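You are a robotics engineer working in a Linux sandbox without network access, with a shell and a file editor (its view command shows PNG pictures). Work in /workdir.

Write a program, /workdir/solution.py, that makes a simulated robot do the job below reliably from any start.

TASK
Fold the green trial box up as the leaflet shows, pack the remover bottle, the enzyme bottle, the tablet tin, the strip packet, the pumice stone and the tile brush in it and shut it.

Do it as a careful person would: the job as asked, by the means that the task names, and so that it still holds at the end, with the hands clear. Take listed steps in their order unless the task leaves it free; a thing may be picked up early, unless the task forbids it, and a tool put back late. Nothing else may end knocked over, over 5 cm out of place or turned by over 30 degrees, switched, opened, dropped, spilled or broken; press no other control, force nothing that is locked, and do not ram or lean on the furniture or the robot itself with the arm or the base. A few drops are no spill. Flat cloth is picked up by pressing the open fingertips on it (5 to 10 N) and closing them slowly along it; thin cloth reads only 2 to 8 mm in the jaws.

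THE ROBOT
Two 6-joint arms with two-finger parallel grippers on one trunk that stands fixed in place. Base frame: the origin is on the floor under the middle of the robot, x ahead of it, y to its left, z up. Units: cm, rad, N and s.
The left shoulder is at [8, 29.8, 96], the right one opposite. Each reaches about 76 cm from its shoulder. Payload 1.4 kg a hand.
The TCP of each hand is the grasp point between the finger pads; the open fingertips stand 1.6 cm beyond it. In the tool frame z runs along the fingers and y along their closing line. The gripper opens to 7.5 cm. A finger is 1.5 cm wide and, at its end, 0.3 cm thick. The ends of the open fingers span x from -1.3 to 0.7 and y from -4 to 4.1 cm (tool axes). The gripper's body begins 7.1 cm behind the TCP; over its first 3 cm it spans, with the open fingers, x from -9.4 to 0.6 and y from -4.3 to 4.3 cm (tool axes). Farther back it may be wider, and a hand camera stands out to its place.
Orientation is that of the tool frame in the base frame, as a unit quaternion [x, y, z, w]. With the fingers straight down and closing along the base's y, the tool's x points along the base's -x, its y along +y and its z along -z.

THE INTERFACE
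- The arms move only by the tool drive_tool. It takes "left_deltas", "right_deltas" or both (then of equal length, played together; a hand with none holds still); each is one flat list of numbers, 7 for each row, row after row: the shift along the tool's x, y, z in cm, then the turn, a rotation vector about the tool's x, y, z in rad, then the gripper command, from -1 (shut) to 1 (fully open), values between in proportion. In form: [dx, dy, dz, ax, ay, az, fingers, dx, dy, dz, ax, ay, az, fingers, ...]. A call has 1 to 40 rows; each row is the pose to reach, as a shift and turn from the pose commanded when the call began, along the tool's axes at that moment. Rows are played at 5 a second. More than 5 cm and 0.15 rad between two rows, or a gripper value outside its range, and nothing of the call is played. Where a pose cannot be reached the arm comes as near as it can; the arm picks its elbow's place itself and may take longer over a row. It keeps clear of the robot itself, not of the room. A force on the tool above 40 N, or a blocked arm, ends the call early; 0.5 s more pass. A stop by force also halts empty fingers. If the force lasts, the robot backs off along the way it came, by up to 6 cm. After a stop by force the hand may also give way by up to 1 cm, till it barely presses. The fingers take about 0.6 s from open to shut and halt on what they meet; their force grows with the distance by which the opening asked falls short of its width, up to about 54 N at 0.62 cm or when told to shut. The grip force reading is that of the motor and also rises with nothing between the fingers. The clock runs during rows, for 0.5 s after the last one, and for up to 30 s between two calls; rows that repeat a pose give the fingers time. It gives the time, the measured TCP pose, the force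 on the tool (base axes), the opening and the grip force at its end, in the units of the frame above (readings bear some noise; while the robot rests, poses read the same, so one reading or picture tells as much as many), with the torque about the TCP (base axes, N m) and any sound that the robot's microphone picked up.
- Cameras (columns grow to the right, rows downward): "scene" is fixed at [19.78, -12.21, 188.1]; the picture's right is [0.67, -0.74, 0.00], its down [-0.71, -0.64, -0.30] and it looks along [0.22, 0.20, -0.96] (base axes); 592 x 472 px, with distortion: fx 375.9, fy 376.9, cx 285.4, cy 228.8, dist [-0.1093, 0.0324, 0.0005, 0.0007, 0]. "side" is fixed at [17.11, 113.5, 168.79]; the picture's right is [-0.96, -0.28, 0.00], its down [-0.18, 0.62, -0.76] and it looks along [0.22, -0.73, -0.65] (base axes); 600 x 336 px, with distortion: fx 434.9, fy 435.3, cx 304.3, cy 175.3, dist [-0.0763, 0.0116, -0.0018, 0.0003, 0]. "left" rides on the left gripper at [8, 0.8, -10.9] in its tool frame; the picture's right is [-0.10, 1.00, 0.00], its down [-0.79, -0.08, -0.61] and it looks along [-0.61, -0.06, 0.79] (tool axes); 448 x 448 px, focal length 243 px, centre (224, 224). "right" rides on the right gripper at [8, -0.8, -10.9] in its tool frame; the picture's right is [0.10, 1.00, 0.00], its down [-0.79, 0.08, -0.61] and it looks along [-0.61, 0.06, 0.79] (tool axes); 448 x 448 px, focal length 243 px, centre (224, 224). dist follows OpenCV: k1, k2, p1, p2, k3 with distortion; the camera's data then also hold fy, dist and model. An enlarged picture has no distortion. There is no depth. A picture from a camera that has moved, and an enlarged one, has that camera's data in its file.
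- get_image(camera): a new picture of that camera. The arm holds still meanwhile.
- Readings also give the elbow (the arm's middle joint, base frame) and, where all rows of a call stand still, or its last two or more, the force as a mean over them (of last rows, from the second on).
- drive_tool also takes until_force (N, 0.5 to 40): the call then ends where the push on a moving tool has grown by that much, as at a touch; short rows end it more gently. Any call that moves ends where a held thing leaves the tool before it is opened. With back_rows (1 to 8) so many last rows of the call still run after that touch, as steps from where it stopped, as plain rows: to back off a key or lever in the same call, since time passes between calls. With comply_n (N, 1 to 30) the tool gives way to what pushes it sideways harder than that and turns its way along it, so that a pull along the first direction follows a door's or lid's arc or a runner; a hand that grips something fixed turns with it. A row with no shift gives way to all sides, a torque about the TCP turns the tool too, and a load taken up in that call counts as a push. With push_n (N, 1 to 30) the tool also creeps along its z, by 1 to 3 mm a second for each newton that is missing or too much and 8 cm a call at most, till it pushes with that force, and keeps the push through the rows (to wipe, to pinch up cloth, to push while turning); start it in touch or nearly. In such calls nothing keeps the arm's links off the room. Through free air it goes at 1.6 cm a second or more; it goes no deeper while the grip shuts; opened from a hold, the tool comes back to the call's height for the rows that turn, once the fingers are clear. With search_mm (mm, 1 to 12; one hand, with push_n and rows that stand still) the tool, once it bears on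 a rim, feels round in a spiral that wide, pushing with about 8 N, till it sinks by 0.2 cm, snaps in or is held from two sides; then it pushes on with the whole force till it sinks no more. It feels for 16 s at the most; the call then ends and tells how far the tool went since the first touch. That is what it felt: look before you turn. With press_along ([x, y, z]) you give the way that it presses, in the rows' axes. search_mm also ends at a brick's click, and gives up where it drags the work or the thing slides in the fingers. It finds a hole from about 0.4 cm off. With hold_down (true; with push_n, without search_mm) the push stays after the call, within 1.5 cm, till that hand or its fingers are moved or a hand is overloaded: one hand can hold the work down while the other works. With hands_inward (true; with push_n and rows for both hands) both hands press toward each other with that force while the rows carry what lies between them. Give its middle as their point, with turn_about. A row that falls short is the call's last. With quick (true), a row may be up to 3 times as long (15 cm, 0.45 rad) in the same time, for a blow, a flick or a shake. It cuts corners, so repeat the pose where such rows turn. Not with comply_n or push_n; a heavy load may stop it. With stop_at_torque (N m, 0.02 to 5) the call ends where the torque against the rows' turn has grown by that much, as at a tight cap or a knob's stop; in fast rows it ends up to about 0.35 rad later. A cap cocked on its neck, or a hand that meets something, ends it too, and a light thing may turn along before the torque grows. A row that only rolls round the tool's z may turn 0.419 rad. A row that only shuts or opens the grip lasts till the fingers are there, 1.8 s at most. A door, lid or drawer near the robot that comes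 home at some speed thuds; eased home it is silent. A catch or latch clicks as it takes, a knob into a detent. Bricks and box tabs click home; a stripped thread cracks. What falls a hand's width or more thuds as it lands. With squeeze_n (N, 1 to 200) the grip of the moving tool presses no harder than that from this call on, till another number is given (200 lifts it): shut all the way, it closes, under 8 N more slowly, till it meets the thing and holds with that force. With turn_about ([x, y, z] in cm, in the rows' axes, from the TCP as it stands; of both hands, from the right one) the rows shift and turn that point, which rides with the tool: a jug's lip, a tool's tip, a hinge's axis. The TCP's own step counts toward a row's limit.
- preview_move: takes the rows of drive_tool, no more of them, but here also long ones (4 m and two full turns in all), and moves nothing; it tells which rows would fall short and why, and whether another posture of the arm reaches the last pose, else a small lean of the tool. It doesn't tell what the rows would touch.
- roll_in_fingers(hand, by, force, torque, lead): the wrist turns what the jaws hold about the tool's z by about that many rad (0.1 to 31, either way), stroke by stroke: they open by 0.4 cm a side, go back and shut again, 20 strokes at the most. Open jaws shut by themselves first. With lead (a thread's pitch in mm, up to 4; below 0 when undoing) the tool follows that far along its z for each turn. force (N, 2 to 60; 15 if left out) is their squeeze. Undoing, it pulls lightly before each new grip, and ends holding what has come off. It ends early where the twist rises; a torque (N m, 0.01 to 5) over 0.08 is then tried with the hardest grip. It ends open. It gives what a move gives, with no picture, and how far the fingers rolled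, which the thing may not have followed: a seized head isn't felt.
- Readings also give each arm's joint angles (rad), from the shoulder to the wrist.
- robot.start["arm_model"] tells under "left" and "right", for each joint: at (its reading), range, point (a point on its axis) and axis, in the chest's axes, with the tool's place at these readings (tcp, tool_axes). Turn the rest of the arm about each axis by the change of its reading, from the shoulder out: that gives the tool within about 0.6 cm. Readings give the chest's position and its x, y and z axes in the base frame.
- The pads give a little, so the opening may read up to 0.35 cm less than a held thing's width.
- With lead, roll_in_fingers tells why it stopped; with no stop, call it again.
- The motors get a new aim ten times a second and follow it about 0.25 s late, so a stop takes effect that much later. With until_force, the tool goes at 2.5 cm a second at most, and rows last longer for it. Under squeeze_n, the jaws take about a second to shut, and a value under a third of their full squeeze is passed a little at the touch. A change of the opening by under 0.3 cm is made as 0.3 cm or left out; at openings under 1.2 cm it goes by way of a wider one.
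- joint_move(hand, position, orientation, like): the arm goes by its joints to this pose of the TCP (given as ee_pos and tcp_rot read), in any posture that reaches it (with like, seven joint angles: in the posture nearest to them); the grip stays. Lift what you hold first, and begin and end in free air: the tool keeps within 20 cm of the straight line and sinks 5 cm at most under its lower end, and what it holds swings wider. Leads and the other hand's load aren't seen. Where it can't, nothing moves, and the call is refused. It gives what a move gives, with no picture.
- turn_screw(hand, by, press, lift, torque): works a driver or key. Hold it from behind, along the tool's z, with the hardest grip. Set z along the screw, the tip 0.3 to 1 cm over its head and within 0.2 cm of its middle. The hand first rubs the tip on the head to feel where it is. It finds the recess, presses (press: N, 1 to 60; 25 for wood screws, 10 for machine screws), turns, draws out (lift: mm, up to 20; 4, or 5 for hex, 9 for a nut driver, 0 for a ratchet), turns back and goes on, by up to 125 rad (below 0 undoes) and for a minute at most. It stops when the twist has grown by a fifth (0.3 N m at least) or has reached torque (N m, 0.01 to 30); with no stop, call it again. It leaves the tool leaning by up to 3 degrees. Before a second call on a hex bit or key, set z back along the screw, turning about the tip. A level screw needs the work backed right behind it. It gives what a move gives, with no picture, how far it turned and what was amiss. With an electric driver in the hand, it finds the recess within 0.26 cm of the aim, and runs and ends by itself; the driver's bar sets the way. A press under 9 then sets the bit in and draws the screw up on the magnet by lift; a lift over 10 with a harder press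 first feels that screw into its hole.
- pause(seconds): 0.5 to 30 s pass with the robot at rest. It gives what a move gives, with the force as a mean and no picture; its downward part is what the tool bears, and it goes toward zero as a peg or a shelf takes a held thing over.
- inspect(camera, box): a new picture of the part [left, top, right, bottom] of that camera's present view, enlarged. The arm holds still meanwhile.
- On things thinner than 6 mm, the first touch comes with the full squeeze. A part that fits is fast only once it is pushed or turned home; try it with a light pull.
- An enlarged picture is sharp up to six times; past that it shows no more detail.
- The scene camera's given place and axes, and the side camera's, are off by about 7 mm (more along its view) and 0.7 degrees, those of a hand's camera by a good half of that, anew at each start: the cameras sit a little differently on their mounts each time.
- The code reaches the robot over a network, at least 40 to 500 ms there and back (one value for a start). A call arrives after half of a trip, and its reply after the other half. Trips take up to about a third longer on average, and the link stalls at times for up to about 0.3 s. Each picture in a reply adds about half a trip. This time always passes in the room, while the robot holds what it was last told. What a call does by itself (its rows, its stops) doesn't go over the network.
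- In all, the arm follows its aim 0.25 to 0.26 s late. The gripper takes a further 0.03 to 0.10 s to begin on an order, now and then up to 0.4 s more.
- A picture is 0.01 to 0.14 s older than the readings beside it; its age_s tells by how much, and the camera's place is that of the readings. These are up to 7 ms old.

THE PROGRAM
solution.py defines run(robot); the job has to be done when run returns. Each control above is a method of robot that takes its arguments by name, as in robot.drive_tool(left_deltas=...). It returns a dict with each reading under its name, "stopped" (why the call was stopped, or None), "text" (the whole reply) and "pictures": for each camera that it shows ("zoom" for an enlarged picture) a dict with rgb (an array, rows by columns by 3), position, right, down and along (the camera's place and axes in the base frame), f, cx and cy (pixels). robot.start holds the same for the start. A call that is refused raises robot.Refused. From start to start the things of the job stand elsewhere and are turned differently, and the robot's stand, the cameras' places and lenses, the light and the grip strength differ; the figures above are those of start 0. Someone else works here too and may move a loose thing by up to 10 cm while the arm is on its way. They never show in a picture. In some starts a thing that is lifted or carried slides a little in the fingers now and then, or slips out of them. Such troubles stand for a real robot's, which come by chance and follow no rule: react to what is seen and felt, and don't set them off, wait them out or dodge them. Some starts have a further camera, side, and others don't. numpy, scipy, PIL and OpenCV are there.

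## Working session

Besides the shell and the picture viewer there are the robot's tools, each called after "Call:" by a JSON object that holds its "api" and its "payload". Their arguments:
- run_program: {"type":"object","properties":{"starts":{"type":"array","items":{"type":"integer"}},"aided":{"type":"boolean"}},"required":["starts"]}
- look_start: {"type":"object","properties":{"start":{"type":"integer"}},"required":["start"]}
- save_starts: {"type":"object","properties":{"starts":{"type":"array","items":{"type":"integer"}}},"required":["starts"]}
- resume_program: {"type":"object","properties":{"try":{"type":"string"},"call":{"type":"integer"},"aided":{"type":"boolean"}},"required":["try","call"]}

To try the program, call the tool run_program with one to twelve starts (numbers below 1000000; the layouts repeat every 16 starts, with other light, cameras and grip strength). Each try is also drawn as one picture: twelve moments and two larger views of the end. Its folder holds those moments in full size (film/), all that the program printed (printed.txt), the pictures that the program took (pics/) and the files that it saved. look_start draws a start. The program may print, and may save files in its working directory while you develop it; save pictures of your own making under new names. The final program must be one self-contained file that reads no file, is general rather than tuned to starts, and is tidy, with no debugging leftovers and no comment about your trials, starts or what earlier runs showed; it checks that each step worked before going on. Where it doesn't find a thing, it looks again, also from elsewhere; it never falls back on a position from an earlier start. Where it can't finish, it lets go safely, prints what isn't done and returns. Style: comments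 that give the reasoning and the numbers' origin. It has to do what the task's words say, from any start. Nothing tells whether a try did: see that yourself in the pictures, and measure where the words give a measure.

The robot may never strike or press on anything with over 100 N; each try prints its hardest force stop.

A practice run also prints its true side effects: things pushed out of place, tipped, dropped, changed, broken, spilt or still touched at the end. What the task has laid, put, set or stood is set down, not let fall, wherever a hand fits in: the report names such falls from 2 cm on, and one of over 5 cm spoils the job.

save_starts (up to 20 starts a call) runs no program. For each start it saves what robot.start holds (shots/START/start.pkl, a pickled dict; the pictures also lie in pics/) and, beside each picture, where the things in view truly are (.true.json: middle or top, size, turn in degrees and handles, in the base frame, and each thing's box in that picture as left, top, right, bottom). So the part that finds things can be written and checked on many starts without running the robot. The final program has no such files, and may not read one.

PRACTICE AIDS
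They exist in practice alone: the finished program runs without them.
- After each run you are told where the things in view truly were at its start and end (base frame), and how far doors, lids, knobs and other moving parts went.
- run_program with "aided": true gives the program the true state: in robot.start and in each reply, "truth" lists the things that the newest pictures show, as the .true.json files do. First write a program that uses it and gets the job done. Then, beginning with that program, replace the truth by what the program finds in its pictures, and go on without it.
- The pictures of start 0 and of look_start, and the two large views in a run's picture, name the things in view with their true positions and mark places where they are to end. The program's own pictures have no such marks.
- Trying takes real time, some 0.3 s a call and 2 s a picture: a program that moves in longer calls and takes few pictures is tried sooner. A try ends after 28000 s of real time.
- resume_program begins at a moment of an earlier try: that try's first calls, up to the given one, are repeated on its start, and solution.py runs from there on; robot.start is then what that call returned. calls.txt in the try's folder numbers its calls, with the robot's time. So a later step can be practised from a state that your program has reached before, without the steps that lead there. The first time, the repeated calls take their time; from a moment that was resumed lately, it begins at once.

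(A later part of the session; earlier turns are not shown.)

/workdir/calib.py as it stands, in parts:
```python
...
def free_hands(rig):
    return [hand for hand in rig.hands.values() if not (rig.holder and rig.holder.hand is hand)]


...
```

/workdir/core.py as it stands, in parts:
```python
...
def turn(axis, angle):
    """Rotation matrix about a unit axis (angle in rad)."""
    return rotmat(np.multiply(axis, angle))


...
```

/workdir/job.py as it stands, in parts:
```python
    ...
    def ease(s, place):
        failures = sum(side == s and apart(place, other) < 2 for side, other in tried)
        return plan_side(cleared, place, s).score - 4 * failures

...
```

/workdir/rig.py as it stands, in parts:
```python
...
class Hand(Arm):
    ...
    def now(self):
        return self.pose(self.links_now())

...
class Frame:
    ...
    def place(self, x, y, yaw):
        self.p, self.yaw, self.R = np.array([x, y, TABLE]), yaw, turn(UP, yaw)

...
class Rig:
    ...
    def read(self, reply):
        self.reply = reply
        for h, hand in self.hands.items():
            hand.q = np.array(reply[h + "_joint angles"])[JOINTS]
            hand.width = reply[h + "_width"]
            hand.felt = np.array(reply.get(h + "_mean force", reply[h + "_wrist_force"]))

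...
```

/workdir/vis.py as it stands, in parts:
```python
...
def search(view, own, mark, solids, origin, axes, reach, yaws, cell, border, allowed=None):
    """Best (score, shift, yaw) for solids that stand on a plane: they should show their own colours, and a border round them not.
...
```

```bash
cd /workdir && cat pack.py things.py
```

```text
from lid import *

GRIP_HEIGHT = 0.7


class Grasp:
    """A way to take a thing by its long sides and to set it down elsewhere. Taken with a lean, it rolls square to the pads."""

    def __init__(self, hand, kind, source, target, slant, flip, lean, offset):
        self.hand, self.width, self.lean = hand, kind.size[1], lean
        self.square, R = ramp(V, 0, slant, flip), ramp(V, lean, slant, flip)
        point = lowest(self.square, 0) * [1, 0, 1] if slant else (-0.1, 0, TIP)
        self.taker, self.putter = Finger(hand, source, R, 0.0, point), Finger(hand, target, self.square, 0.0, point)
        self.spot = np.array([offset, 0, self.height(0.6)])

    def height(self, play):
        return max(GRIP_HEIGHT, 0.35 + np.sin(rad(abs(self.lean))) * (self.width + play + 0.6) / 2)

    def take(self, above=0.0, play=None, rows=1):
        width = 0.0 if play is None else min(self.width + play, 7.5)
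        return self.taker.to((self.spot[0], 0, self.height(play or 0.6) + above), rows=rows, width=width)

    def put(self, above=0.0, play=None, force=(0, 0, 0), rows=1):
        return self.putter.to(self.spot + above * UP, force, rows, width=0.0 if play is None else self.width + play)


def turned(place, angle):
    other = copy(place)
    other.yaw, other.R = place.yaw + angle, place.R @ turn(UP, angle)
    return other


def in_box(rig, item):
    return np.abs(rig.box.local(item.p)[:2]).max() < 9.2


def others(rig, kind):
    return [cloud for name, cloud in rig.obstacles.items() if name != kind.name]


def plan_item(rig, kind, item, target):
    yaws, offsets = (np.radians(range(0, 180, 20)), [0]) if kind.solids is TIN else ([0], (0, 1.5, -1.5))
    slants, leans = (0, 15, -15, 30, 42), (0, 10, -10) + (20, -20) * (kind.solids is not TIN)
    play = 1.2 if in_box(rig, item) else 2.4

    def options():
        for hand, yaw, slant, flip, way, lean, offset in product(rig.hands.values(), yaws, slants, (1, -1), (0, np.pi), leans, offsets):
            g = Grasp(hand, kind, turned(item, yaw), turned(target, way), slant, flip, lean, offset)
            swing = abs(wrap(g.putter.frame.yaw - g.taker.frame.yaw))
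            cost = abs(slant) / 30 + (lean / 12) ** 2 + abs(offset) / 2 + swing / 15
            yield cost, (g, play), [g.take(0, play), g.take(), g.take(6, play), g.put(0, 0.6), g.put(8, 0.6)]
    return Site([cloud for cloud in others(rig, kind) if np.abs(rig.box.local(cloud.mean(0))[:2]).max() > 9.2], [raised(rig.box)]).choose(options())


def shove(rig, kind, target):
    """Slide a thing that is hard to take where it lies to a better place, with the shut fingertips."""
    item = rig.items[kind.name]
    around, points = others(rig, kind) + [rig.box.cloud()], block(kind.size) @ item.R.T
    free, site, slides = Cloud(*around), Site(around, [rig.obstacles[kind.name]]), []
    for length, way in product((3.5, 6, 9), (turn(UP, item.yaw + rad(a)) @ U for a in range(0, 360, 30))):
        there = Frame(*(item.p + length * way)[:2], item.yaw)
        room = min(free.gap(item.p + t * way + points, 0) for t in (length / 2, length))
        if there.p[0] > min(rig.edge + 4, item.p[0]) and room > 0.6:
            cost = length / 5 - plan_item(rig, kind, there, target).score
            slides += [(cost + abs(offset) * 0.6, length, way, offset * cross(UP, way), there) for offset in (0, 2, -2)]

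    def options(cost, length, way, aside, there):
        ahead = np.abs((points - aside) @ cross(UP, way)) < 1.2
        start = item.p + aside + ((points[ahead] @ way).min() - 1.2) * way + (0.8 - TABLE) * UP
        for hand, azimuth, tilt, spin in product(rig.hands.values(), range(0, 360, 30), (10, 25, 37, 48), range(-180, 180, 30)):
            finger = Finger(hand, Frame(), leaning(azimuth, tilt, spin))
            path = [finger.to(start + 5 * UP), finger.to(start), finger.to(start + (length + 1) * way), finger.to(start + length * way + 5 * UP)]
            yield cost + tilt / 40, (path, there), path
    present, best = max(plan_item(rig, kind, item, target).score, -11), NO_CHOICE
    for slide in sorted(slides, key=lambda slide: slide[0]):
        if -slide[0] > max(present + 1, best.score + 1):
            best = max(best, site.choose(options(*slide)), key=lambda choice: choice.score)
    if best.margin > -0.3:
        path, there = chosen(best, f"slide the {kind.name}")
        log("slide", item.p[:2], there.p[:2], path[0].R[:, 2])
        rig.park(path[0].hand.other)
        rig.go(path[0])
        note_item(rig, kind, there)
        rig.move(*path[1:], speed=6)


def look_at_item(rig, view, kind):
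    """Find a thing again near where it was, in a hand's view from above; if it isn't there, its place is forgotten."""
    item, box = rig.items.pop(kind.name), rig.box
    del rig.obstacles[kind.name]
    for plate in box.plates():
        normal = cross(plate[1] - plate[0], plate[2] - plate[1])
        if (box.local(view.p) - plate[0]) @ normal * ((box.local(item.p + UP) - plate[0]) @ normal) < 0:
            view.hide([plate @ box.R.T + box.p])
    inside = item.p[2] > TABLE + 0.1 or in_box(rig, item)
    share = TUMBLED_SHARE if kind.name in rig.tumbled else 1
    for reach, most, least in ((2, 20, 0.35 if inside else 0.7), (12, 180, share * (0.55 if inside else 0.68))):
        allowed = vacancy(rig, kind) if reach > 2 else None
        score, found = spot_item(view, any_way_up(rig, kind), item, reach, most, allowed, inside)
        log("  item", kind.name, round(score, 2), item.local(found.p)[:2], round(np.degrees(wrap(found.yaw - item.yaw))))
        peek("item", view, kind, found)
        if score > least:
            note_item(rig, kind, cap_first(view, found) if kind.solids is BOTTLE and not inside else found)
            return True
    return False


def confirm(rig, view, kind):
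    """See that a thing still lies where it was; glare or a finger may hide it, so look from other sides too."""
    item = rig.items[kind.name]
    for way in (None, 0.4 * U - UP, -UP, -0.4 * V - UP):
        view = view if way is None else vantage(rig, free_hands(rig), item.p, rig.box.R @ way, 26)
        if view:
            note_item(rig, kind, item)
            if look_at_item(rig, view, kind):
                return True
    return False


def plan_grasp(rig, kind, target):
    item = rig.items[kind.name]
    choice = plan_item(rig, kind, item, target)
    if in_box(rig, item) or choice.score > (-2.5 if kind.name in rig.missed else -6):
        return choice
    rig.doubted.append((kind.name, item.p))
    if not confirm(rig, None, kind):
        rig.items.pop(kind.name, None)
        return None
    rig.doubted.pop()
    shove(rig, kind, target)
    return plan_item(rig, kind, rig.items[kind.name], target)


def pick_up(rig, kind, target):
    """Plan, go above the thing and look; plan anew if it lies elsewhere by then."""
    for _ in range(5):
        if kind.name not in rig.items:
            for hand in rig.hands.values():
                rig.park(hand)
            find_items(rig, [kind])
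        if (choice := plan_grasp(rig, kind, target)) is None:
            continue
        item, (g, play) = rig.items[kind.name], chosen(choice, f"take the {kind.name}")
        log("grasp", g.hand.name, g.taker.R[:, 2], g.spot)
        rig.park(g.hand.other)
        rig.go(g.take(7 if in_box(rig, item) else 5, play))
        if not look_at_item(rig, rig.look(g.hand.name), kind):
            rig.doubted.append((kind.name, item.p))
            continue
        found = rig.items[kind.name]
        if np.linalg.norm(found.p - item.p) > 2 or abs(wrap(found.yaw - item.yaw)) > 0.3:
            continue
        g.taker.frame = turned(found, g.taker.frame.yaw - item.yaw)
        rig.missed.add(kind.name)
        rig.move(g.take(2.2, play))
        g.taker.trim = (g.spot - g.taker.where()) * (U + V)
        rig.move(g.take(0, play), g.take(0, 0.6, 3), g.take(rows=2), rest=5, squeeze_n=25)
        log("  took", g.hand.width, g.taker.where() - g.spot, g.taker.trim)
        for width in kind.size[1:3 if kind.name in rig.tumbled else 2]:
            if abs(g.hand.width - width) < 0.7:
                g.width = width
                rig.missed.remove(kind.name)
                return g
        rig.move(g.take(0, play, 3), g.take(7, play), squeeze_n=200)
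    raise Trouble(f"the {kind.name} can't be taken")


def set_down(rig, g):
    rig.move(g.put(3))
    g.putter.trim = (g.spot - g.putter.where()) * (U + V)
    rig.move(g.put(1.2), g.put(-0.2, None, -2 * UP, 4), rest=3)
    log("  set", g.hand.width, g.putter.where() - g.spot, g.putter.trim, g.hand.felt)
    g.hand.load = None
    rig.move(g.put(0, 0.6, rows=3), g.put(0, 0.6, rows=2), g.put(8, 0.6), squeeze_n=200)


def transfer(rig, kind, target):
    """Take a thing to the place that target() gives, and see where it has come to lie."""
    g = pick_up(rig, kind, target())
    hand, source, way = g.hand, rig.items[kind.name], g.putter.frame.yaw - target().yaw
    held = np.r_[g.taker.where()[0], g.spot[1:]]
    hand.load = (block(kind.size) - held) @ g.square + g.taker.point
    del rig.obstacles[kind.name]
    rig.laid.discard(kind.name)
    try:
        rig.move(g.take(7 if in_box(rig, source) else 5))
        g.spot = held
        rig.go(g.put(7 if in_box(rig, target()) else 5))
        if in_box(rig, target()):
            posture, shift = hand.goal, observe(rig)
            g.putter.frame = turned(target(), way)
            if shift > 1.5 or not np.array_equal(posture, hand.goal):
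                approach(rig, g.put(7))
                g.putter.frame = turned(target(), way)
        if abs(hand.width - g.width) > 0.8:
            raise Trouble(f"the {kind.name} has slipped")
        set_down(rig, g)
    except Trouble:
        p, R = hand.now()
        along = R @ g.square.T @ U
        note_item(rig, kind, Frame(*p[:2], np.arctan2(along[1], along[0])))
        slipped = abs(hand.width - g.width) >= 0.8 or "left the tool" in str(rig.reply["stopped"])
        if hand.load is not None and not slipped:
            del rig.obstacles[kind.name]
            g.putter.frame = g.taker.frame
            try:
                rig.go(g.put(7))
                set_down(rig, g)
            finally:
                note_item(rig, kind, source)
        else:
            rig.tumbled.add(kind.name)
        raise
    rig.laid.add(kind.name)
    note_item(rig, kind, g.putter.frame)
    confirm(rig, rig.look(hand.name), kind)


def packing_place(box, kind):
    place = Frame(*box.at(*kind.spot, 0)[:2], box.yaw + np.arctan2(-kind.across[0], kind.across[1]))
    place.p[2] += CARD
    return place


def packed(rig, kind, play):
    """Whether a thing lies within play (cm) of its place, and clear of where the wings and the flap come down."""
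    item = rig.items.get(kind.name)
    if item is None or kind.name not in rig.laid:
        return False
    u, v, _ = rig.box.local(np.vstack(kind.solids) @ item.R.T + item.p).T
    return np.linalg.norm(rig.box.local(item.p)[:2] - kind.spot) < play and np.abs(u).max() < 9.45 and v.min() > -7.85


def track(box, stations):
    """Points that the blank passes over on its way to these stations."""
    flat = np.vstack(list(PANEL_CLOUDS.values()))[::2]
    places = [Frame(*(box.p + t * (s.p - box.p))[:2], box.yaw + t * wrap(s.yaw - box.yaw)) for s in stations for t in np.linspace(0, 1, 7)]
    return np.vstack([flat @ place.R.T + place.p for place in places])


def elbow_room(stations):
    """Points that the hands may need round the blank at these stations."""
    room = np.vstack([block((42, 24, 0))[::2], block((14, 8, 0))[::2] - 23 * V])
    return np.vstack([room @ s.R.T + s.p for s in stations])


def put_aside(rig, kind, zone):
    """Take a thing to the nearest vacant place outside the zone from which it is easily taken again."""
    if kind.name not in rig.items:
        return find_items(rig, [kind])
    item, around = rig.items[kind.name], Cloud(*(cloud * [1, 1, 0] for cloud in others(rig, kind)))
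    places = [Frame(x, y, item.yaw + yaw) for x in np.arange(max(min(item.p[0], rig.box.p[0] - 8), 26), 62, 3) for y in range(-57, 58, 3) for yaw in (0, np.pi / 2)]

    def handy(place):
        points = block((*kind.size[:2], 0))[::2] @ place.R.T + place.p
        vacant = zone.gap(points, 0) > 3.5 and around.gap(points * [1, 1, 0], 0) > 3.5
        return vacant and plan_item(rig, kind, place, place).score > -0.3
    places.sort(key=lambda place: np.linalg.norm(place.p - item.p) + abs(place.yaw - item.yaw))
    place = max(islice(filter(handy, places), 6), key=lambda place: min(plan_item(rig, kind, item, place).margin, 0.5), default=None)
    if place is None:
        raise Trouble(f"there is no room to put the {kind.name} aside")
    log("aside", kind.name, item.p[:2], place.p[:2])
    transfer(rig, kind, lambda: place)


def put_in(rig, kind):
    item = rig.items.get(kind.name)
    if item and not in_box(rig, item) and plan_item(rig, kind, item, packing_place(rig.box, kind)).margin < -0.5:
        put_aside(rig, kind, Cloud(block((36, 50, 0)) @ rig.box.R.T + rig.box.at(0, 8, 0)))
    transfer(rig, kind, lambda: packing_place(rig.box, kind))
from calib import *

TINTS = dict(wood=(0, 0), shade=(-0.04, -0.22), cut=(-0.12, -0.45), card=CARD_TINT, pale=(0.09, 0.28),
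             green=(0.85, 0.66), yellow=(-0.16, -1.2), orange=(-0.28, -0.8), red=(-0.85, -0.5), rust=(-0.27, -0.15),
             purple=(-0.42, 0.36), lilac=(-0.14, 0.27), blue=(0.75, 1.3))


def brick(u0, u1, width, z0, z1):
    return np.array(list(product((u0, u1), (-width / 2, width / 2), (z0, z1))))


def block(size):
    grid = np.meshgrid(*(np.linspace(-a / 2, a / 2, int(a) + 2) for a in size))
    return np.stack(grid, -1).reshape(-1, 3) + size[2] / 2 * UP


BOTTLE = [brick(-4.4, 2.6, 4.0, 0.1, 2.2), brick(2.6, 4.4, 1.7, 0.4, 1.9)]
TIN = [np.array([(2.55 * np.cos(a), 2.55 * np.sin(a), z) for a in np.radians(range(0, 360, 20)) for z in (0, 2.3)])]
Kind = namedtuple("Kind", "name size solids colours mark spot across")
KINDS = [Kind("remover bottle", (9.0, 4.2, 2.3), BOTTLE, "pale lilac green card yellow orange", ("yellow orange", 0.03), (-5.9, -2.3), U),
         Kind("enzyme bottle", (9.0, 4.2, 2.3), BOTTLE, "orange yellow red rust purple lilac pale cut", ("orange yellow cut", 0.15), (-0.45, -2.3), U),
         Kind("tablet tin", (5.2, 5.2, 2.3), TIN, "pale lilac green card", ("green card", 0.12), (5.5, -4.2), U),
         Kind("strip packet", (8.5, 3.4, 2.0), [brick(-4.2, 4.2, 3.3, 0, 2.0)], "purple lilac red rust orange yellow pale", ("purple lilac red rust", 0.2), (-4.3, 5.3), V),
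         Kind("pumice stone", (6.5, 3.4, 2.2), [brick(-3.15, 3.15, 3.2, 0.1, 2.1)], "pale lilac", ("pale", 0.7), (5.6, 1.4), V),
         Kind("tile brush", (7.2, 2.8, 2.3), [brick(-3.5, 3.5, 2.6, 0.3, 2.4)], "blue green pale lilac", ("blue", 0.25), (5.0, 5.7), V)]
TUMBLED_SHARE = 0.7


def colour_map(view, colours):
    """1 where the nearest of the known tints is one of these, else 0; nan where the view is hidden."""
    if view.nearest is None:
        view.nearest = np.argmin([np.square(view.tint - np.float32(tint)).sum(2) for tint in TINTS.values()], 0)
    return np.isin(view.nearest, [list(TINTS).index(colour) for colour in colours]) + 0 * view.tint[..., 0]


def spot_item(view, kind, near, reach, most=180, allowed=None, on_card=False):
    """The best (score, frame) for this thing within reach (cm) and most (degrees) of a frame, which need not lie on the table."""
    own = colour_map(view, [colour for colour in kind.colours.split() if not (on_card and colour in ("card", "cut"))])
    mark, middle = colour_map(view, kind.mark[0].split()) / kind.mark[1], kind.size[2] / 2 * UP
    solids, found, turns = [points - middle for points in kind.solids], copy(near), 0 if kind.solids is TIN else 1
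    for reach, yaws, cell in ((reach, np.arange(-most, most + 1, 10), 0.5), (1.2, np.arange(-10, 11, 2.5), 0.2), (0.4, np.arange(-3, 4, 1.0), 0.1)):
        score, shift, yaw = search(view, own, mark, solids, found.at(*middle), found.R, reach,
                                   np.unique(turns * np.radians(yaws)), cell, 0.6 if on_card else 1.0, allowed)
        found.p, found.R, found.yaw = found.at(*shift), found.R @ turn(UP, yaw), found.yaw + yaw
    return score, found


def cap_first(view, bottle):
    """The bottle's frame, turned round if its cap shows at the other end."""
    def contrast(place):
        cap, flanks = (np.array(list(product((3.4, 3.7, 4.0), across, [1.5]))) for across in ((-0.3, 0, 0.3), (-1.9, -1.6, 1.6, 1.9)))
        a, b = (np.median(sample(np.log(view.rgb + 6), view.project(points[None] @ place.R.T + place.p))[0], 0) for points in (cap, flanks))
        return np.linalg.norm(a - b)
    other = Frame(*bottle.at(-1.5, 0, 0)[:2], wrap(bottle.yaw + np.pi))
    return other if contrast(other) > contrast(bottle) + 0.3 else bottle


def any_way_up(rig, kind):
    """A thing that has fallen may lie on its side or back, and show little of its mark."""
    return kind._replace(mark=(kind.mark[0], kind.mark[1] / 3)) if kind.name in rig.tumbled else kind


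def box_surface(box, name):
    """A frame on the inner face of one of the box's panels."""
    turned, shift = panel_poses(box.angles)[name]
    surface = Frame(yaw=box.yaw)
    surface.p, surface.R = box.at(*(turned @ (PANEL_CLOUDS[name].mean(0) + CARD / 2 * UP) + shift)), box.R @ turned
    return surface


def look_round(rig):
    """Views with where to search in them (frame, reach, on the card?): the table's halves, the box, then the table from the hands."""
    box = rig.box

    def bare(view):
        view.hide([rig.obstacles["leaflet"], *(plate @ box.R.T + box.p for plate in box.plates())])
        return view

    def halves(*sides):
        for camera, side in product(rig.fixed, sides):
            corners = np.array(list(product((14, 80), (-5 * side, 65 * side), [TABLE])))
            yield bare(rig.zoom(camera, corners, 0)), Frame(47, 30 * side), 35, False
    yield from halves(1, -1)
    for surface in (box_surface(box, "base"), box_surface(box, "lid")):
        for view in filter(None, [vantage(rig, free_hands(rig), surface.p, -surface.R[:, 2], 28)]):
            yield view, surface, 9, True
    for hand in free_hands(rig):
        rig.park(hand.other)
        rig.travel(hand, np.r_[0.4, PARK[1:]])
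        yield from halves(hand.side)
    for y, x in product((58, 40, 20, -20, -40, -58), (30, 58)):
        place = Frame(*rig.chance.normal((x, y), 2))
        for view in filter(None, [vantage(rig, free_hands(rig), place.p, -UP, 36)]):
            yield bare(view), place, 18, False


def vacancy(rig, kind):
    """A weight for places: none where a known thing lies, less where this one was looked for in vain."""
    taken = Cloud(*(cloud * [1, 1, 0] for cloud in rig.obstacles.values()))
    doubted = np.reshape([place for name, place in rig.doubted if name == kind.name], (-1, 3))

    def weight(points):
        free = (points[..., 0] > 13) & (taken.tree.query(points * [1, 1, 0], distance_upper_bound=2)[0] > 1)
        doubts = (np.linalg.norm((points[..., None, :] - doubted)[..., :2], axis=-1) < 4).sum(-1)
        return free * 0.85 ** np.minimum(doubts, 3)
    return weight


def find_items(rig, kinds):
    """Find these things anywhere on the table or the box."""
    missing, likeliest = list(kinds), {kind.name: (0, None) for kind in kinds}
    for kind in kinds:
        rig.items.pop(kind.name, None)
        rig.obstacles.pop(kind.name, None)
    for view, near, reach, on_card in look_round(rig):
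        for kind in missing[:]:
            score, item = spot_item(view, any_way_up(rig, kind), near, reach, allowed=vacancy(rig, kind), on_card=on_card)
            log("  seen", view.camera, kind.name, round(score, 2), item.p[:2], round(np.degrees(item.yaw)))
            score /= 0.5 if on_card else 0.78 if kind.mark[0] == "pale" else 0.66
            likeliest[kind.name] = max(likeliest[kind.name], (score, item), key=lambda found: found[0])
            if score > 1:
                note_item(rig, kind, item)
                missing.remove(kind)
        if not missing:
            return
    for kind in missing:
        score, item = likeliest[kind.name]
        if score < 0.9 * TUMBLED_SHARE:
            raise Trouble(f"the {kind.name} isn't to be found")
        note_item(rig, kind, item)
        rig.tumbled.add(kind.name)


def note_item(rig, kind, item):
    rig.items[kind.name], rig.obstacles[kind.name] = item, block(kind.size) @ item.R.T + item.p
```

```bash
cd /workdir && sed -n 1,120p rig.py; echo ......; sed -n 225,345p rig.py
```

```text
from vis import *

NO_FORCE = np.zeros(6)
PARK = np.array([-0.8, 0.1, 1.6, 1.3, 1.57, 0.0])
LAG_MIDDLE = np.array([0, -2, -3, 1, 0, 0]) / 1000
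LAG_HALF = np.array([5.5, 27, 16, 11, 13, 13]) / 1000
BACKLASH = np.array([3, 1, 0.5, 1, 2, 1.5]) / 1000
Body = namedtuple("Body", "centres aimed radii slack")
Choice = namedtuple("Choice", "result score margin swept")
NO_CHOICE = Choice(None, -99, -99, None)
ARM_GAP = 1.2
BALL = np.array([5.5 * unit(d) for d in product((-1, 0, 1), repeat=3) if any(d)])


def mutual_gap(a, b):
    return (np.minimum(cdist(a.centres, b.centres), cdist(a.aimed, b.aimed)) - a.radii[:, None] - b.radii).min()


class Hand(Arm):
    def __init__(self, name, start):
        super().__init__(start["arm_model"][name], np.array(start["chest position"]))
        self.name = name
        self.side = 1 if name == "left" else -1
        self.way = np.zeros(6)
        self.q = np.array(start[name + "_joint angles"])[JOINTS]
        self.goal, self.sent = self.q.copy(), self.q.copy()
        self.opening = self.width = start[name + "_width"]
        self.force, self.felt = NO_FORCE, np.zeros(3)
        self.set_error(np.zeros(18))
        eye, axes = pose_of(start["pictures"][name])
        R = Rotation.from_quat(start[name + "_tcp_rot"]).as_matrix()
        self.mount = R.T @ (eye - start[name + "_ee_pos"]), R.T @ axes
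        self.load, self.astray = None, False

    def set_error(self, x):
        self.error = np.array(x)
        self.base_turn, self.camera_turn = rotmat(x[6:9]), rotmat(x[15:18])
        self.base_shift = self.points[0] - self.base_turn @ self.points[0] + x[9:12]

    def true_chain(self, q):
        p, R, points, axes = self.chain(q + self.error[:6])
        B = self.base_turn
        return B @ p + self.base_shift, B @ R, points @ B.T + self.base_shift, axes @ B.T

    def pose(self, q):
        return self.true_chain(q)[:2]

    def ik(self, p, R):
        q = self.inverse(self.base_turn.T @ (p - self.base_shift), self.base_turn.T @ R)
        return None if q is None else q - self.error[:6]

    def reach(self, p, R):
        """Joint angles for a pose on a line; it may be missed by 1 cm of reach or by 0.1 rad at a stop."""
        for short in (0, 0.5, 1):
            q = self.ik(p - short * unit(p - self.points[1]), R)
            if q is not None and np.abs(np.clip(q, *self.limits.T) - q).max() < 0.1:
                return q
        raise Trouble(f"the {self.name} arm can't reach {np.round(p, 1)}")

    def fall_short(self, before, lack):
        (p0, R0), (p1, R1) = self.chain(before)[:2], self.chain(self.sent)[:2]
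        back = lack / max(np.linalg.norm(p1 - p0) + 10 * np.linalg.norm(rotvec(R0.T @ R1)), lack, 0.01) * (before - self.sent)
        self.sent, self.goal, self.astray = self.sent + back, self.goal + back, True
        return lack

    def links_now(self):
        return self.q - self.way * BACKLASH

    def now(self):
        return self.pose(self.links_now())

    def camera(self, q):
        p, R = self.pose(q)
        return p + R @ (self.mount[0] + self.error[12:15]), R @ self.mount[1] @ self.camera_turn

    def push(self, q, load):
        """How far the joints' aims must lie beyond q for the tool to exert this force (N) and moment about the TCP (N cm)."""
        if not load.any():
            return 0.0
        p, _, points, axes = self.true_chain(q)
        return (cross(axes, p - points) @ load[:3] + axes @ load[3:]) / 100 / STIFFNESS

    def hardness(self, q):
        """Upright stiffness at the TCP (N/cm): the higher, the more the joints' friction upsets a light touch."""
        p, _, points, axes = self.true_chain(q)
        J = cross(axes, p - points).T
        return np.linalg.inv(J / (100 * STIFFNESS) @ J.T)[2, 2]

    def body(self, q, width, force=NO_FORCE):
        """The arm's spheres where they truly are, and where the controller takes its aim to be."""
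        aim = q + self.push(q, force)
        chain = self.chain(aim)
        (centres, radii), (aimed, _) = spheres(self.true_chain(q), width), spheres(chain, width)
        stretch = np.abs(self.links[1:3]).sum() - np.linalg.norm(cross(chain[2][3] - chain[2][1], chain[3][1]))
        stops = min(np.minimum(a - self.limits[:, 0], self.limits[:, 1] - a).min() for a in (q, aim)) - 0.03
        shoulder = (np.linalg.norm(aimed[:-10, :2] - self.points[0][:2], axis=1) - radii[:-10]).min() - 4
        plate = min(plate_gap(aimed, radii) - 0.9, plate_gap(centres, radii) + 0.3)
        return Body(centres, aimed, radii, min(20 * stops, 2 * stretch - 0.5, shoulder, plate))

    def body_now(self):
        return self.body(self.goal, self.opening, self.force)

    def solids(self, whole=True):
        """Convex solids that enclose the fingers and the rest of the hand, and those for the links."""
        p, R, points, _ = self.true_chain(self.links_now())
        half = self.width / 2
        sections = ((-1.2, 1), (-0.3, 0.6), 1.9), ((-6.5, 1), (-0.3, 2.2), -3), ((-9, 1), (-0.3, 3), -7)
        finger = np.array([(x, half + y, z) for xs, ys, z in sections for x in xs for y in ys])
        parts = [finger, finger * [1, -1, 1], list(product((-9.8, 1.2), (-7, 7), (-5, -9)))]
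        if whole:
            parts += [list(product((-8.6, 0), (-4.2, 4.2), (-9, -20))), list(product((0, 11), (-2.2, 2.2), (-8.5, -14)))]
        links = [np.vstack([a + BALL, b + BALL]) for a, b in zip(points[:4], points[1:5]) if whole]
        return [np.array(part) @ R.T + p for part in parts] + links


class Frame:
    """Axes that lie on the table."""

    def __init__(self, x=0.0, y=0.0, yaw=0.0):
        self.place(x, y, yaw)
......
            parts = max(parts, int(max(np.linalg.norm(p1 - p0) / 4.6, np.linalg.norm(rotvec(R0.T @ R1)) / 0.14)) + 1)
        for hand, row in zip(rows, step):
            last = fine[hand][-1]
            fine[hand] += [tuple(a + (b - a) * i / parts for a, b in zip(last, row)) for i in range(1, parts + 1)]
    return {hand: r[1:] for hand, r in fine.items()}


class Rig:
    def __init__(self, robot):
        self.robot = robot
        self.hands = {h: Hand(h, robot.start) for h in HANDS}
        self.left, self.right = self.hands["left"], self.hands["right"]
        self.left.other, self.right.other = self.right, self.left
        self.fixed = {c: View(p) for c, p in robot.start["pictures"].items() if c not in HANDS}
        self.box = self.holder = self.edge = self.reply = None
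        self.clicks = self.strokes = 0
        self.obstacles, self.items, self.wood = {}, {}, {}
        self.laid, self.tumbled, self.missed, self.overbent, self.ajar = set(), set(), set(), {}, True
        self.doubted = []
        self.chance = np.random.default_rng(1)

    def call(self, control, **arguments):
        try:
            reply = getattr(self.robot, control)(**arguments)
        except self.robot.Refused as refusal:
            raise Trouble(f"{control} was refused: {refusal}") from refusal
        self.clicks += str(reply.get("heard")).count("click")
        return reply

    def read(self, reply):
        self.reply = reply
        for h, hand in self.hands.items():
            hand.q = np.array(reply[h + "_joint angles"])[JOINTS]
            hand.width = reply[h + "_width"]
            hand.felt = np.array(reply.get(h + "_mean force", reply[h + "_wrist_force"]))

    def pause(self, seconds):
        self.read(self.call("pause", seconds=seconds))

    def play(self, paths, rest=2, **options):
        """paths: hand -> rows of (joint angles, opening, force)."""
        count = max(map(len, paths.values())) + rest
        rows = {}
        for hand, path in paths.items():
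            last, way, rows[hand] = hand.links_now(), hand.way, []
            for q, width, force in path + [path[-1]] * (count - len(path)):
                way = np.clip(way + (q - last) / 0.002, -1, 1)
                sent = q + LAG_MIDDLE + way * (LAG_HALF + BACKLASH) + hand.push(q, force)
                sent = np.clip(sent, hand.limits[:, 0] + 0.005, hand.limits[:, 1] - 0.005)
                rows[hand].append((sent, width, q, way, force))
                last = q
        while rows[hand]:
            rows = self.send(subdivided(rows), options)

    def send(self, rows, options):
        """Play as many of the rows as one call takes; returns those that are left."""
        deltas = {}
        for hand, r in rows.items():
            p0, R0 = hand.chain(hand.sent)[:2]
            flat = []
            for row in r[:40]:
                p, R = hand.chain(row[0])[:2]
                flat += [*(R0.T @ (p - p0)), *rotvec(R0.T @ R), np.clip(row[1] / 3.75 - 1, -1, 1)]
            deltas[hand.name + "_deltas"] = [float(x) for x in flat]
        reply = self.call("drive_tool", **deltas, **options)
        self.read(reply)
        stopped, lacks = reply["stopped"], {hand: note for hand in rows for key, note in reply.items() if key.startswith(f"{hand.name} hand out of reach")}
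        row = re.search(r"row (\d+)", stopped or " ".join(lacks.values()))
        played, worst = int(row[1]) if row else 40, 0
        for hand, r in rows.items():
            before = [hand.sent, *(row[0] for row in r[:played])][-2]
            hand.sent, hand.opening, hand.goal, hand.way, hand.force = r[:played][-1]
            if lack := re.search(r"short by ([\d.]+) cm and ([\d.]+) rad", lacks.get(hand, "")):
                worst = max(worst, hand.fall_short(before, float(lack[1]) + 10 * float(lack[2])))
        left = {hand: r[played:] for hand, r in rows.items()}
        (stopped or lacks) and log("STOP", stopped, list(lacks.values()), [(h.name, h.felt, round(mutual_gap(h.body_now(), h.other.body_now()), 1), round(h.body_now().slack, 1)) for h in self.hands.values()])
        if stopped:
            # A stop sets the commanded poses of both hands to the measured ones.
            count = max(map(len, left.values())) + 1
            for hand in self.hands.values():
                rest = [(hand.sent, hand.opening, hand.goal, hand.way, hand.force)] + left.get(hand, [])
                left[hand] = rest + rest[-1:] * (count - len(rest))
                hand.sent, hand.goal, hand.force, hand.astray = hand.q.copy(), hand.q.copy(), NO_FORCE, True
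            # Card that gives way between the fingers is taken for a thing that has dropped out of them.
            if "left the tool" not in stopped or any(hand.load is not None for hand in rows):
                raise Trouble(stopped)
        if worst > 1.8:
            raise Trouble("a pose was out of reach")
        return left

    def line(self, hand, waypoints, speed):
        (p, R), width, force, point, rows = hand.pose(hand.goal), hand.opening, hand.force, waypoints[0].point, []
        place = p + R @ point
        for w in waypoints:
            spin = rotvec(R.T @ w.R)
            length = max(np.linalg.norm(w.place - place), 12 * np.linalg.norm(spin))
            n = max(w.rows, int(np.ceil(length / (speed / 5) - 1e-6)))
            for t in np.arange(1, n + 1) / n:
                r = R @ rotmat(t * spin)
                q = hand.reach(place + t * (w.place - place) - r @ (point + t * (w.point - point)), r)
                rows.append((q, width + t * (w.width - width), force + t * (w.force - force)))
            place, R, width, force, point = w.place, w.R, w.width, w.force, w.point
        return rows

    def move(self, *waypoints, speed=8.0, **options):
        """Straight lines through the waypoints of one or both hands; speed in cm/s."""
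        ways = {}
        for w in waypoints:
            ways.setdefault(w.hand, []).append(w)
        self.play({hand: self.line(hand, w, speed) for hand, w in ways.items()}, **options)

    def swing(self, routes, width):
        """Move in joint space through free air; routes: hand -> joint angles to pass through."""
        paths = {}
        for hand, stops in routes.items():
            paths[hand], last = [], hand.goal
            for q in stops:
                n = int(np.max(np.abs(q - last) / [.09, .09, .1, .13, .13, .135])) + 1
                steps = np.arange(1, n + 1) / n
                if q is stops[-1]:
                    steps = 1 - (1 - np.arange(1, n + 4) / (n + 3)) ** 1.5
```

```bash
cd /workdir && cp comments.txt bak071/comments_071.txt 2>/dev/null; python - <<'E'
s=open('comments.txt').read()
def sub(a,b):
    global s
    assert s.count(a)==1,(a,s.count(a))
    s=s.replace(a,b)
sub(""">shoulder = (np.linalg
""","""=fall_short
Note that the last row, which began at the aims before, ended this far short on its line (cm, with 10 for a rad).
>shoulder = (np.linalg
""")
sub("""table. laid names the things that have been set down properly, and tumbled those that may lie on their side. overbent
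tells""","""table. laid names the things that have been set down properly, tumbled those that may lie on their side and missed
those whose last grasp failed; doubted lists (name, place) wherever a thing was looked for in vain. overbent
tells""")
sub(""">length = max(np.linalg.norm(w.place
""",""">row = re.search(r"row
A row that falls short ends the call as a stop does. If it lacks little, the rows after it are sent next.
>length = max(np.linalg.norm(w.place
""")
sub(""">score /= 0.5 if on_card
A thing in view scores 0.8 or more on the table, and 0.6 or more on the card, which shares some of its greens.
""",""">for hand in free_hands(rig):
Even a parked arm hides a corner of the table from the fixed cameras, so each is swung inward in turn.
>score /= 0.5 if on_card
A thing in view scores 0.8 or more on the table, and 0.6 or more on the card, which shares some of its greens. The
pumice has no colour of its own, and pale patches beyond the table's edge score about 0.7, so its limit is higher.
""")
sub("""The push is low, 1.8 cm up, and the finger must not overhang the ear: a push on its top tips the side inward, and the ear
then jams on the floor.
""","""The push is low, 1.8 cm up, and the finger must not overhang the ear: a push on its top tips the side inward, and the ear
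then jams on the floor. When it has to be done again, the push is lower still and overhang is shunned the more.
""")
sub(""">shoulder = np.array([12
Short ways come first, and those that end near 32 cm from the shoulder, where a hand reaches straight down with most ease.
""",""">cost = length / 5
A slide is worth the grasp that it leads to, less a little for its length and for a push beside the thing's middle.
>present, best =
It has to gain a whole point over the grasp that there is now.
=plan_grasp
The best grasp, or None if the thing isn't where it was taken to be.

A score of -6 means an overlap of about 0.5 cm. So poor a grasp, or a fair one after a miss, is worth a close look to
make sure of the thing, and a slide to a better place.
""")
sub("""=fold_ears
An upright ear is edge-on from above, so it is checked from a hand that looks at its face.
""","""=fold_ears
Fold the four ears in turn, and come back to any that has stayed out.

An ear that is in props its side, so the other then folds more easily. An upright ear is edge-on from above, so it is
checked from a hand that looks at its face.
""")
sub("""=pinch
Slide the open jaws over a panel and shut them on it.
""","""=pinch
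Slide the open jaws over a panel and shut them on it.

They come wide open, since 6 degrees of error in the back's angle put the lid's end 2 cm off.
""")
open('comments.txt','w').write(s)
E
grep -n "def worth" -A12 rig.py; python build.py; sed -n 1,200p job.py
```

```text
515:def worth(margin):
516-    return -2 * max(1.5 - margin, 0) - 8 * max(-margin, 0)
517-
518-
519-def pair(firsts, seconds, cost=lambda a, b: 0):
520-    """The best two choices, one of each ranked list, that keep clear of each other."""
521-    best = NO_CHOICE
522-    for a in firsts:
523-        for b in seconds:
524-            if a.score + b.score <= best.score:
525-                break
526-            score = a.score + b.score - cost(a.result, b.result)
527-            if score > best.score:
lines 2764 stuck 0 twice set() unused []
from pack import *

WORK_PLACE, WING_PLACE = (39.3, 0, 3), (39.1, -4.4, 30, {"base": 20})
FLAP_PLACE, PACKING_PLACE = (39.1, 1.6, 5), (40.1, -1.4, 10)


def attempt(rig, what, act, *folds, way=None):
    """Do a step, back off if it goes wrong, and look at what has come of it."""
    log("STEP", what)
    try:
        act()
        observe(rig, *folds, way=way)
    except Trouble as trouble:
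        print(f"Trouble while trying to {what}: {trouble}")
        log("TROUBLE", trouble)
        rig.back_off()
        rig.box.angles["base"] = 0
        observe(rig, *folds, way=way)


def persist(rig, what, act, done, *folds, way=None, tries=4):
    for _ in range(tries):
        if done():
            return
        attempt(rig, what, act, *folds, way=way)
    if not done():
        raise Trouble(f"couldn't {what}")


def crease(rig, name, least, act, *folds, way=None):
    persist(rig, f"fold the {name}", act, lambda: rig.box.angles.get(name, 0) > least, name, *folds, way=way)


def bring_to(rig, place):
    persist(rig, "move the blank", lambda: carry_box(rig, place), lambda: apart(rig.box, place) < 2.2)


def prepare(rig):
    get_bearings(rig)
    for hand in rig.hands.values():
        survey(rig, hand)
    find_items(rig, KINDS)


def stands(rig, s):
    return rig.overbent.get(s) and rig.box.angles[SIDES[s]] > 82


def plan_sides(rig, work, tried):
    """Which side to raise next, and the places that the blank is to pass: each side can be reached only in some places, and only a raised side serves as a handle."""
    box, cleared = rig.box, copy(rig)
    cleared.obstacles = {"leaflet": rig.obstacles["leaflet"]}
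    leaflet = Cloud(rig.obstacles["leaflet"])

    def ease(s, place):
        failures = sum(side == s and apart(place, other) < 2 for side, other in tried)
        return plan_side(cleared, place, s).score - 4 * failures

    def elsewhere(s):
        handle = Box(*box.p[:2], box.yaw, {**box.angles, SIDES[-s]: 90, ear_name(-s, 1): -35, ear_name(-s, -1): -35})
        for dx, dy, yaw in product((0, 1, 2.5, 5), (0, -6, -12), (0, 9, 18)):
            place = Box(work.p[0] - s * dx, work.p[1] + dy, work.yaw + rad(yaw), handle.angles)
            if leaflet.gap(place.cloud(), 0) > 0.6 and (carrying := plan_carry(cleared, handle, place)).result:
                yield carrying.score + ease(s, place) - apart(place, work) / 5, place

    flat, options = [s for s in SIDES if not stands(rig, s)], []
    for s in flat:
        if len(flat) == 1:
            options += [(ease(s, box) + 1, s, copy(box))] + [(score, s, place) for score, place in elsewhere(s)]
        elif (here := ease(s, box)) > NO_CHOICE.score:
            options += [(here + score, s, copy(box), place) for score, place in elsewhere(-s)]
    if not options:
        raise Trouble("the sides can't be reached")
    return max(options, key=lambda option: option[0])[1:]


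def clear_way(rig, places):
    def outside_of(cloud):
        return kind.name in rig.items and cloud.gap(rig.obstacles[kind.name], 0) > 1.5
    passed = track(rig.box, places)
    zone = Cloud(passed, elbow_room(places))
    for kind in KINDS:
        try:
            persist(rig, f"put the {kind.name} aside", lambda: put_aside(rig, kind, zone), lambda: outside_of(zone))
        except Trouble:
            if not outside_of(Cloud(passed)):
                raise


def fold_sides(rig):
    work, tried = rig.station(*WORK_PLACE), []
    while not all(stands(rig, s) for s in SIDES):
        if len(tried) == 8:
            raise Trouble("the sides don't stay up")
        s, *places = plan_sides(rig, work, tried)
        log("plan", s, [(place.p[:2], round(np.degrees(place.yaw))) for place in (*places, work)])
        tried.append((s, places[0]))
        clear_way(rig, [*places, work])
        if stands(rig, -s):
            bring_to(rig, places[0])
        attempt(rig, f"fold the {SIDES[s]} side", lambda: fold_side(rig, s), SIDES[s], ear_name(s, 1), ear_name(s, -1))
    bring_to(rig, work)


def fold_ears(rig):
    def unfolded():
        return [(s, e) for e, s in product((1, -1), SIDES) if rig.box.angles[ear_name(s, e)] <= 70]
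    for again in (False, True, False, True):
        for s, e in unfolded():
            name, way = ear_name(s, e), rig.box.R @ [8 * s, -13 * e, -23]
            attempt(rig, f"fold the {name}", lambda: fold_ear(rig, s, e, again), name, SIDES[s], way=way)
    if unfolded():
        raise Trouble("the ears don't stay in")


def fold_front(rig):
    for s, name in SIDES.items():
        rig.box.angles[name] = min(rig.box.angles[name], 85)
        persist(rig, f"right the {name} side", lambda: nudge_side(rig, s), lambda: rig.box.angles[name] > 85)
    crease(rig, "front", 38, lambda: raise_front(rig))


def latch_front(rig):
    rig.clicks = 0
    persist(rig, "roll the inner wall over", lambda: roll_over(rig),
            lambda: rig.clicks > 0 and rig.box.angles["front"] > 80, "front")
    rig.box.angles.update(LATCHED)


def fold_back(rig):
    crease(rig, "back", 17, lambda: tip_tray(rig))


def fold_lid_edges(rig):
    wings, flap, packing = (rig.station(*place) for place in (WING_PLACE, FLAP_PLACE, PACKING_PLACE))
    for s in SIDES:
        crease(rig, SIDES[s] + " wing", 70, lambda: (shift_box(rig, wings, [flap, packing]), fold_wing(rig, s)))
    crease(rig, "flap", 55, lambda: (shift_box(rig, flap, [packing]), fold_flap(rig)))
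    persist(rig, "move the box", lambda: (shift_box(rig, packing), leave_wall(rig)),
            lambda: not rig.holder and apart(rig.box, packing) < 3, "back")


def pack(rig):
    for _ in range(3):
        for kind in KINDS:
            persist(rig, f"pack the {kind.name}", lambda: put_in(rig, kind), lambda: packed(rig, kind, 1.5))
        view = vantage(rig, free_hands(rig), rig.box.p, -UP, 35)
        for kind in KINDS:
            confirm(rig, view, kind)
        if all(packed(rig, kind, 1.5) for kind in KINDS):
            return
    raise Trouble("the things don't stay in their places")


def shut(rig):
    def closure():
        return rig.box.angles["back"] + rig.box.angles.get("lid", 0)
    persist(rig, "shut the lid", lambda: press_lid(rig) if closure() > 166 else shut_lid(rig),
            lambda: closure() > 176 and not rig.ajar, "lid", "back", way=rig.box.R @ (U - 0.8 * UP))
    for hand in rig.hands.values():
        rig.park(hand)


STAGES = [("find the blank and the things", prepare),
          ("fold the sides up", fold_sides),
          ("fold the ears in", fold_ears),
          ("fold the front up", fold_front),
          ("roll the inner wall over", latch_front),
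          ("fold the back up", fold_back),
          ("fold the wings and the flap in", fold_lid_edges),
          ("pack the things", pack),
          ("shut the lid", shut)]


def carry_out(rig, stage):
    """Each stage first looks at what is done already, so after a setback it can simply be begun again."""
    try:
        stage(rig)
    except Trouble as trouble:
        print(f"Beginning the stage again: {trouble}")
        log("TROUBLE again", trouble)
        rig.back_off()
        stage(rig)


def run(robot):
    rig = Rig(robot)
    for number, (_, stage) in enumerate(STAGES):
        try:
            carry_out(rig, stage)
        except Exception as trouble:
            print(f"Stopped: {trouble}. Not done: " + ", ".join(name for name, _ in STAGES[number:]) + ".")
            rig.back_off()
            return
    print("The box is folded, packed and shut.")
```

```bash
cd /workdir && cat dry.py; (timeout 500 python dry.py 9 > /tmp/d9.txt 2>&1 &) ; timeout 500 python dry.py 10 > /tmp/d10.txt 2>&1; sleep 5; tail -n 15 /tmp/d9.txt /tmp/d10.txt
```

```text
"""dry run of the job against a robot that is always where it is told to be: dry.py START [all]"""
import os,sys,pickle,time,glob; N=int(sys.argv[1]); os.chdir('/workdir'); sys.path.insert(0,'/workdir')
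from tr import truth; T=truth(N)
os.makedirs(f'/tmp/dry/{N}',exist_ok=True); os.chdir(f'/tmp/dry/{N}')
import devh; from devh import *
import calib,things,pack as packm
S=pickle.load(open(f'/workdir/shots/{N}/start.pkl','rb'))
import hashlib; H=hashlib.md5()
class Fake:
    start=S; Refused=KeyError
    def reply(s,**k): return {**{a:b for a,b in S.items() if a not in('arm_model','pictures')},'pictures':{}}
    def drive_tool(s,**k): H.update(repr({a:np.round(b,5).tolist() for a,b in k.items()}).encode()); return s.reply()
    pause=joint_move=reply
    def get_image(s,camera,**k): return {'pictures':{camera:S['pictures'][camera]}}
    inspect=get_image
Rig.read=lambda s,r: None
play0=Rig.play
def p(s,*a,**k):
    play0(s,*a,**k); f=sys._getframe(); names={}
    while f: names[f.f_code.co_name]=f; f=f.f_back
    least=0.88 if 'take_wall' in names else 0.2
    for n in('pick_up','transfer'):
        if n in names and 'g' in names[n].f_locals: least=names[n].f_locals['g'].width
    if 'roll_over' in names: s.clicks=2
    for h in s.hands.values(): h.felt=-h.force[:3]
    for h in s.hands.values():
        h.q=h.goal+h.way*BACKLASH; h.width=max(h.opening,least); b=h.body_now(); g=mutual_gap(b,h.other.body_now())
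        if h in a[0] and (b.slack<0 or g<1): say('DRY tight',h.name,round(b.slack,1),round(g,1),list(names)[1:4])
Rig.play=p
import __main__
def stub(f,g): f.__code__=g.__code__; f.__defaults__=g.__defaults__; f.__globals__['M']=__main__
def cal(rig,hand):
    for f in sorted(glob.glob(f'/workdir/runs/*_start{N}/st_cal.pkl')): hand.set_error(pickle.load(open(f,'rb'))['hands'][hand.name]['error'])
def items(rig,kinds):
    t=T['green trial box']; rig.first=Frame(*rig.box.p[:2],rig.box.yaw),Frame(*t['centre'][:2],rad(t['yaw']))
    for k in kinds: note_item(rig,k,mine(rig,T[k.name]))
def obs(rig,*free):
    for n in free:
        rig.box.angles.setdefault(n,0)
        if n in('far','near') and n==free[0] and rig.box.angles[n]<13: rig.box.angles[n]=18
    return 0
stub(calib.observe,lambda rig,*free,way=None:M.obs(rig,*free)); stub(calib.survey,lambda rig,hand:M.cal(rig,hand)); stub(things.find_items,lambda rig,kinds:M.items(rig,kinds))
stub(packm.look_at_item,lambda rig,view,kind:True); devh.save=lambda rig:None
t=time.time(); guard(lambda r:play(Rig(Proxy(r))))(Fake())
print('hash',H.hexdigest())
L=open('log.txt').read().splitlines()
if len(sys.argv)>2: print('\n'.join(l[:200] for l in L if not l.startswith(('  ','STEP'))))
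else:
    print(N,' '.join((l.split()[-3][:5]+':' if float(l.split()[-1])<1 or float(l.split()[-2])<-4 else '')+('%s/%s'%tuple(l.split()[-2:]) if float(l.split()[-1])<1 or float(l.split()[-2])<-4 else '.') for l in L if l.startswith('PLAN')),'%.0fs'%(time.time()-t))
    print(''.join('    '+l[:170]+'\n' for l in L if l.startswith(('EXC','DRY','FAIL','TROU','aside','plan','   travel'))),end='')
==> /tmp/d9.txt <==

==> /tmp/d10.txt <==
hash 2ad41feb6d2e2b078e640decb1fc3309
10 bottl:-8.2/0.4 . . . side:-7.6/0.1 . side:-10.6/0.3 . ear:-5.0/0.4 ear:-5.0/1.5 ear:-9.5/-0.4 . side:-3.6/0.6 . . over:-2.4/0.9 . . . . . . . . . . . . . 56s
    plan 1 [(array([35.61, -3.02]), -3), (array([ 40.5 , -11.65]), 12), (array([38.  ,  0.35]), 3)]
    aside remover bottle [ 20.76 -24.82] [ 29. -45.]
    aside enzyme bottle [ 29.61 -32.18] [ 39.61 -48.  ]
    aside tile brush [49.76 33.89] [48.61 39.  ]
    plan -1 [(array([ 40.5 , -11.65]), 12), (array([38.  ,  0.35]), 3)]
```

```bash
cd /workdir && sed -i 's/A score of -6 means an overlap of about 0.5 cm. So poor a grasp, or a fair one after a miss,/A score of -6 means an overlap of about 0.3 cm. So poor a grasp, or a tight one after a miss,/' comments.txt && python build.py; sleep 45; cat /tmp/d9.txt; pgrep -af dry.py; tail -n 12 /tmp/dry/9/log.txt
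```

```text
lines 2764 stuck 0 twice set() unused []
18391 timeout 500 python dry.py 9
side left [10.15  7.    0.  ] [-0.21  0.74 -0.64] [-0.23 -0.67 -0.71]
  hold right [-6.  2.  0.] [ 0.  -0.   0.2] [-7.89 -1.33 21.  ]
  down [-0.  -0.  -0.2] level 0.0
  engaged 37 [ 3.74 -0.    2.82] [ 4.44  0.75 -2.  ]
    sweep 51 more 0.0 [-0. -0. -0.] [ 4.18  0.71 -1.81]
    sweep 65 more -0.8 [-0. -0. -0.] [ 3.05  0.51 -1.34]
    sweep 79 more -1.5 [-0. -0. -0.] [ 2.23  0.38 -1.05]
    sweep 93 more -2.0 [ 0. -0. -0.] [ 1.94  0.33 -0.38]
    sweep 107 more -2.0 [ 0. -0. -0.] [1.97 0.33 0.11]
    sweep 121 more -2.0 [-0. -0.  0.] [1.88 0.32 0.59]
    sweep 132 more -2.0 [-0. -0.  0.] [1.69 0.28 1.03]
  overbent 12 148 [-0. -0. -0.] [ 6.27  1.06 10.18]
```

```bash
cd /workdir && sleep 30; cat /tmp/d9.txt; pgrep -af dry.py; grep -n "PLAN\|slide\|aside\|TROU\|STEP" /tmp/dry/9/log.txt | head -40
```

```text
18391 timeout 500 python dry.py 9
2:STEP == stage 0 @0 t0 00:36
5:STEP == stage 1 @9 t0 00:37
7:STEP put the remover bottle aside @9 t0 00:38
8:aside remover bottle [ 33.84 -29.51] [ 32.5 -45. ]
9:PLAN take the remover bottle 0.0 3.8
13:STEP put the enzyme bottle aside @19 t0 00:38
14:aside enzyme bottle [ 44.83 -39.21] [ 47.5 -48. ]
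15:PLAN take the enzyme bottle 0.0 4.3
19:STEP put the tile brush aside @29 t0 00:38
20:aside tile brush [62.33  1.47] [47.5 42. ]
21:PLAN slide the tile brush -4.5 1.5
22:slide [62.33  1.47] [60.25  4.28] [ 0.52 -0.3  -0.8 ]
23:PLAN take the tile brush -2.9 2.3
27:STEP fold the far side @44 t0 00:38
28:PLAN raise the far side -2.7 1.6
42:STEP move the blank @62 t0 00:39
43:PLAN move the blank -0.3 1.6
46:STEP fold the near side @69 t0 00:39
47:PLAN raise the near side -6.4 1.2
60:STEP move the blank @87 t0 00:39
61:PLAN move the blank -0.2 5.1
64:STEP == stage 2 @93 t0 00:39
65:STEP fold the far back ear @93 t0 00:39
66:PLAN fold the far back ear -2.3 2.3
70:STEP fold the near back ear @100 t0 00:39
71:PLAN fold the near back ear -2.7 1.6
74:STEP fold the far front ear @104 t0 00:39
75:PLAN fold the far front ear -2.3 1.9
79:STEP fold the near front ear @111 t0 00:39
80:PLAN fold the near front ear -2.7 1.5
83:STEP == stage 3 @115 t0 00:39
84:STEP right the far side @115 t0 00:39
85:PLAN right the far side -2.9 1.0
88:STEP right the near side @122 t0 00:39
89:PLAN right the near side -2.6 1.0
92:STEP fold the front @129 t0 00:39
93:PLAN raise the front -1.6 2.1
98:STEP == stage 4 @136 t0 00:39
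99:STEP roll the inner wall over @136 t0 00:39
100:PLAN roll the inner wall over -2.4 0.6
```

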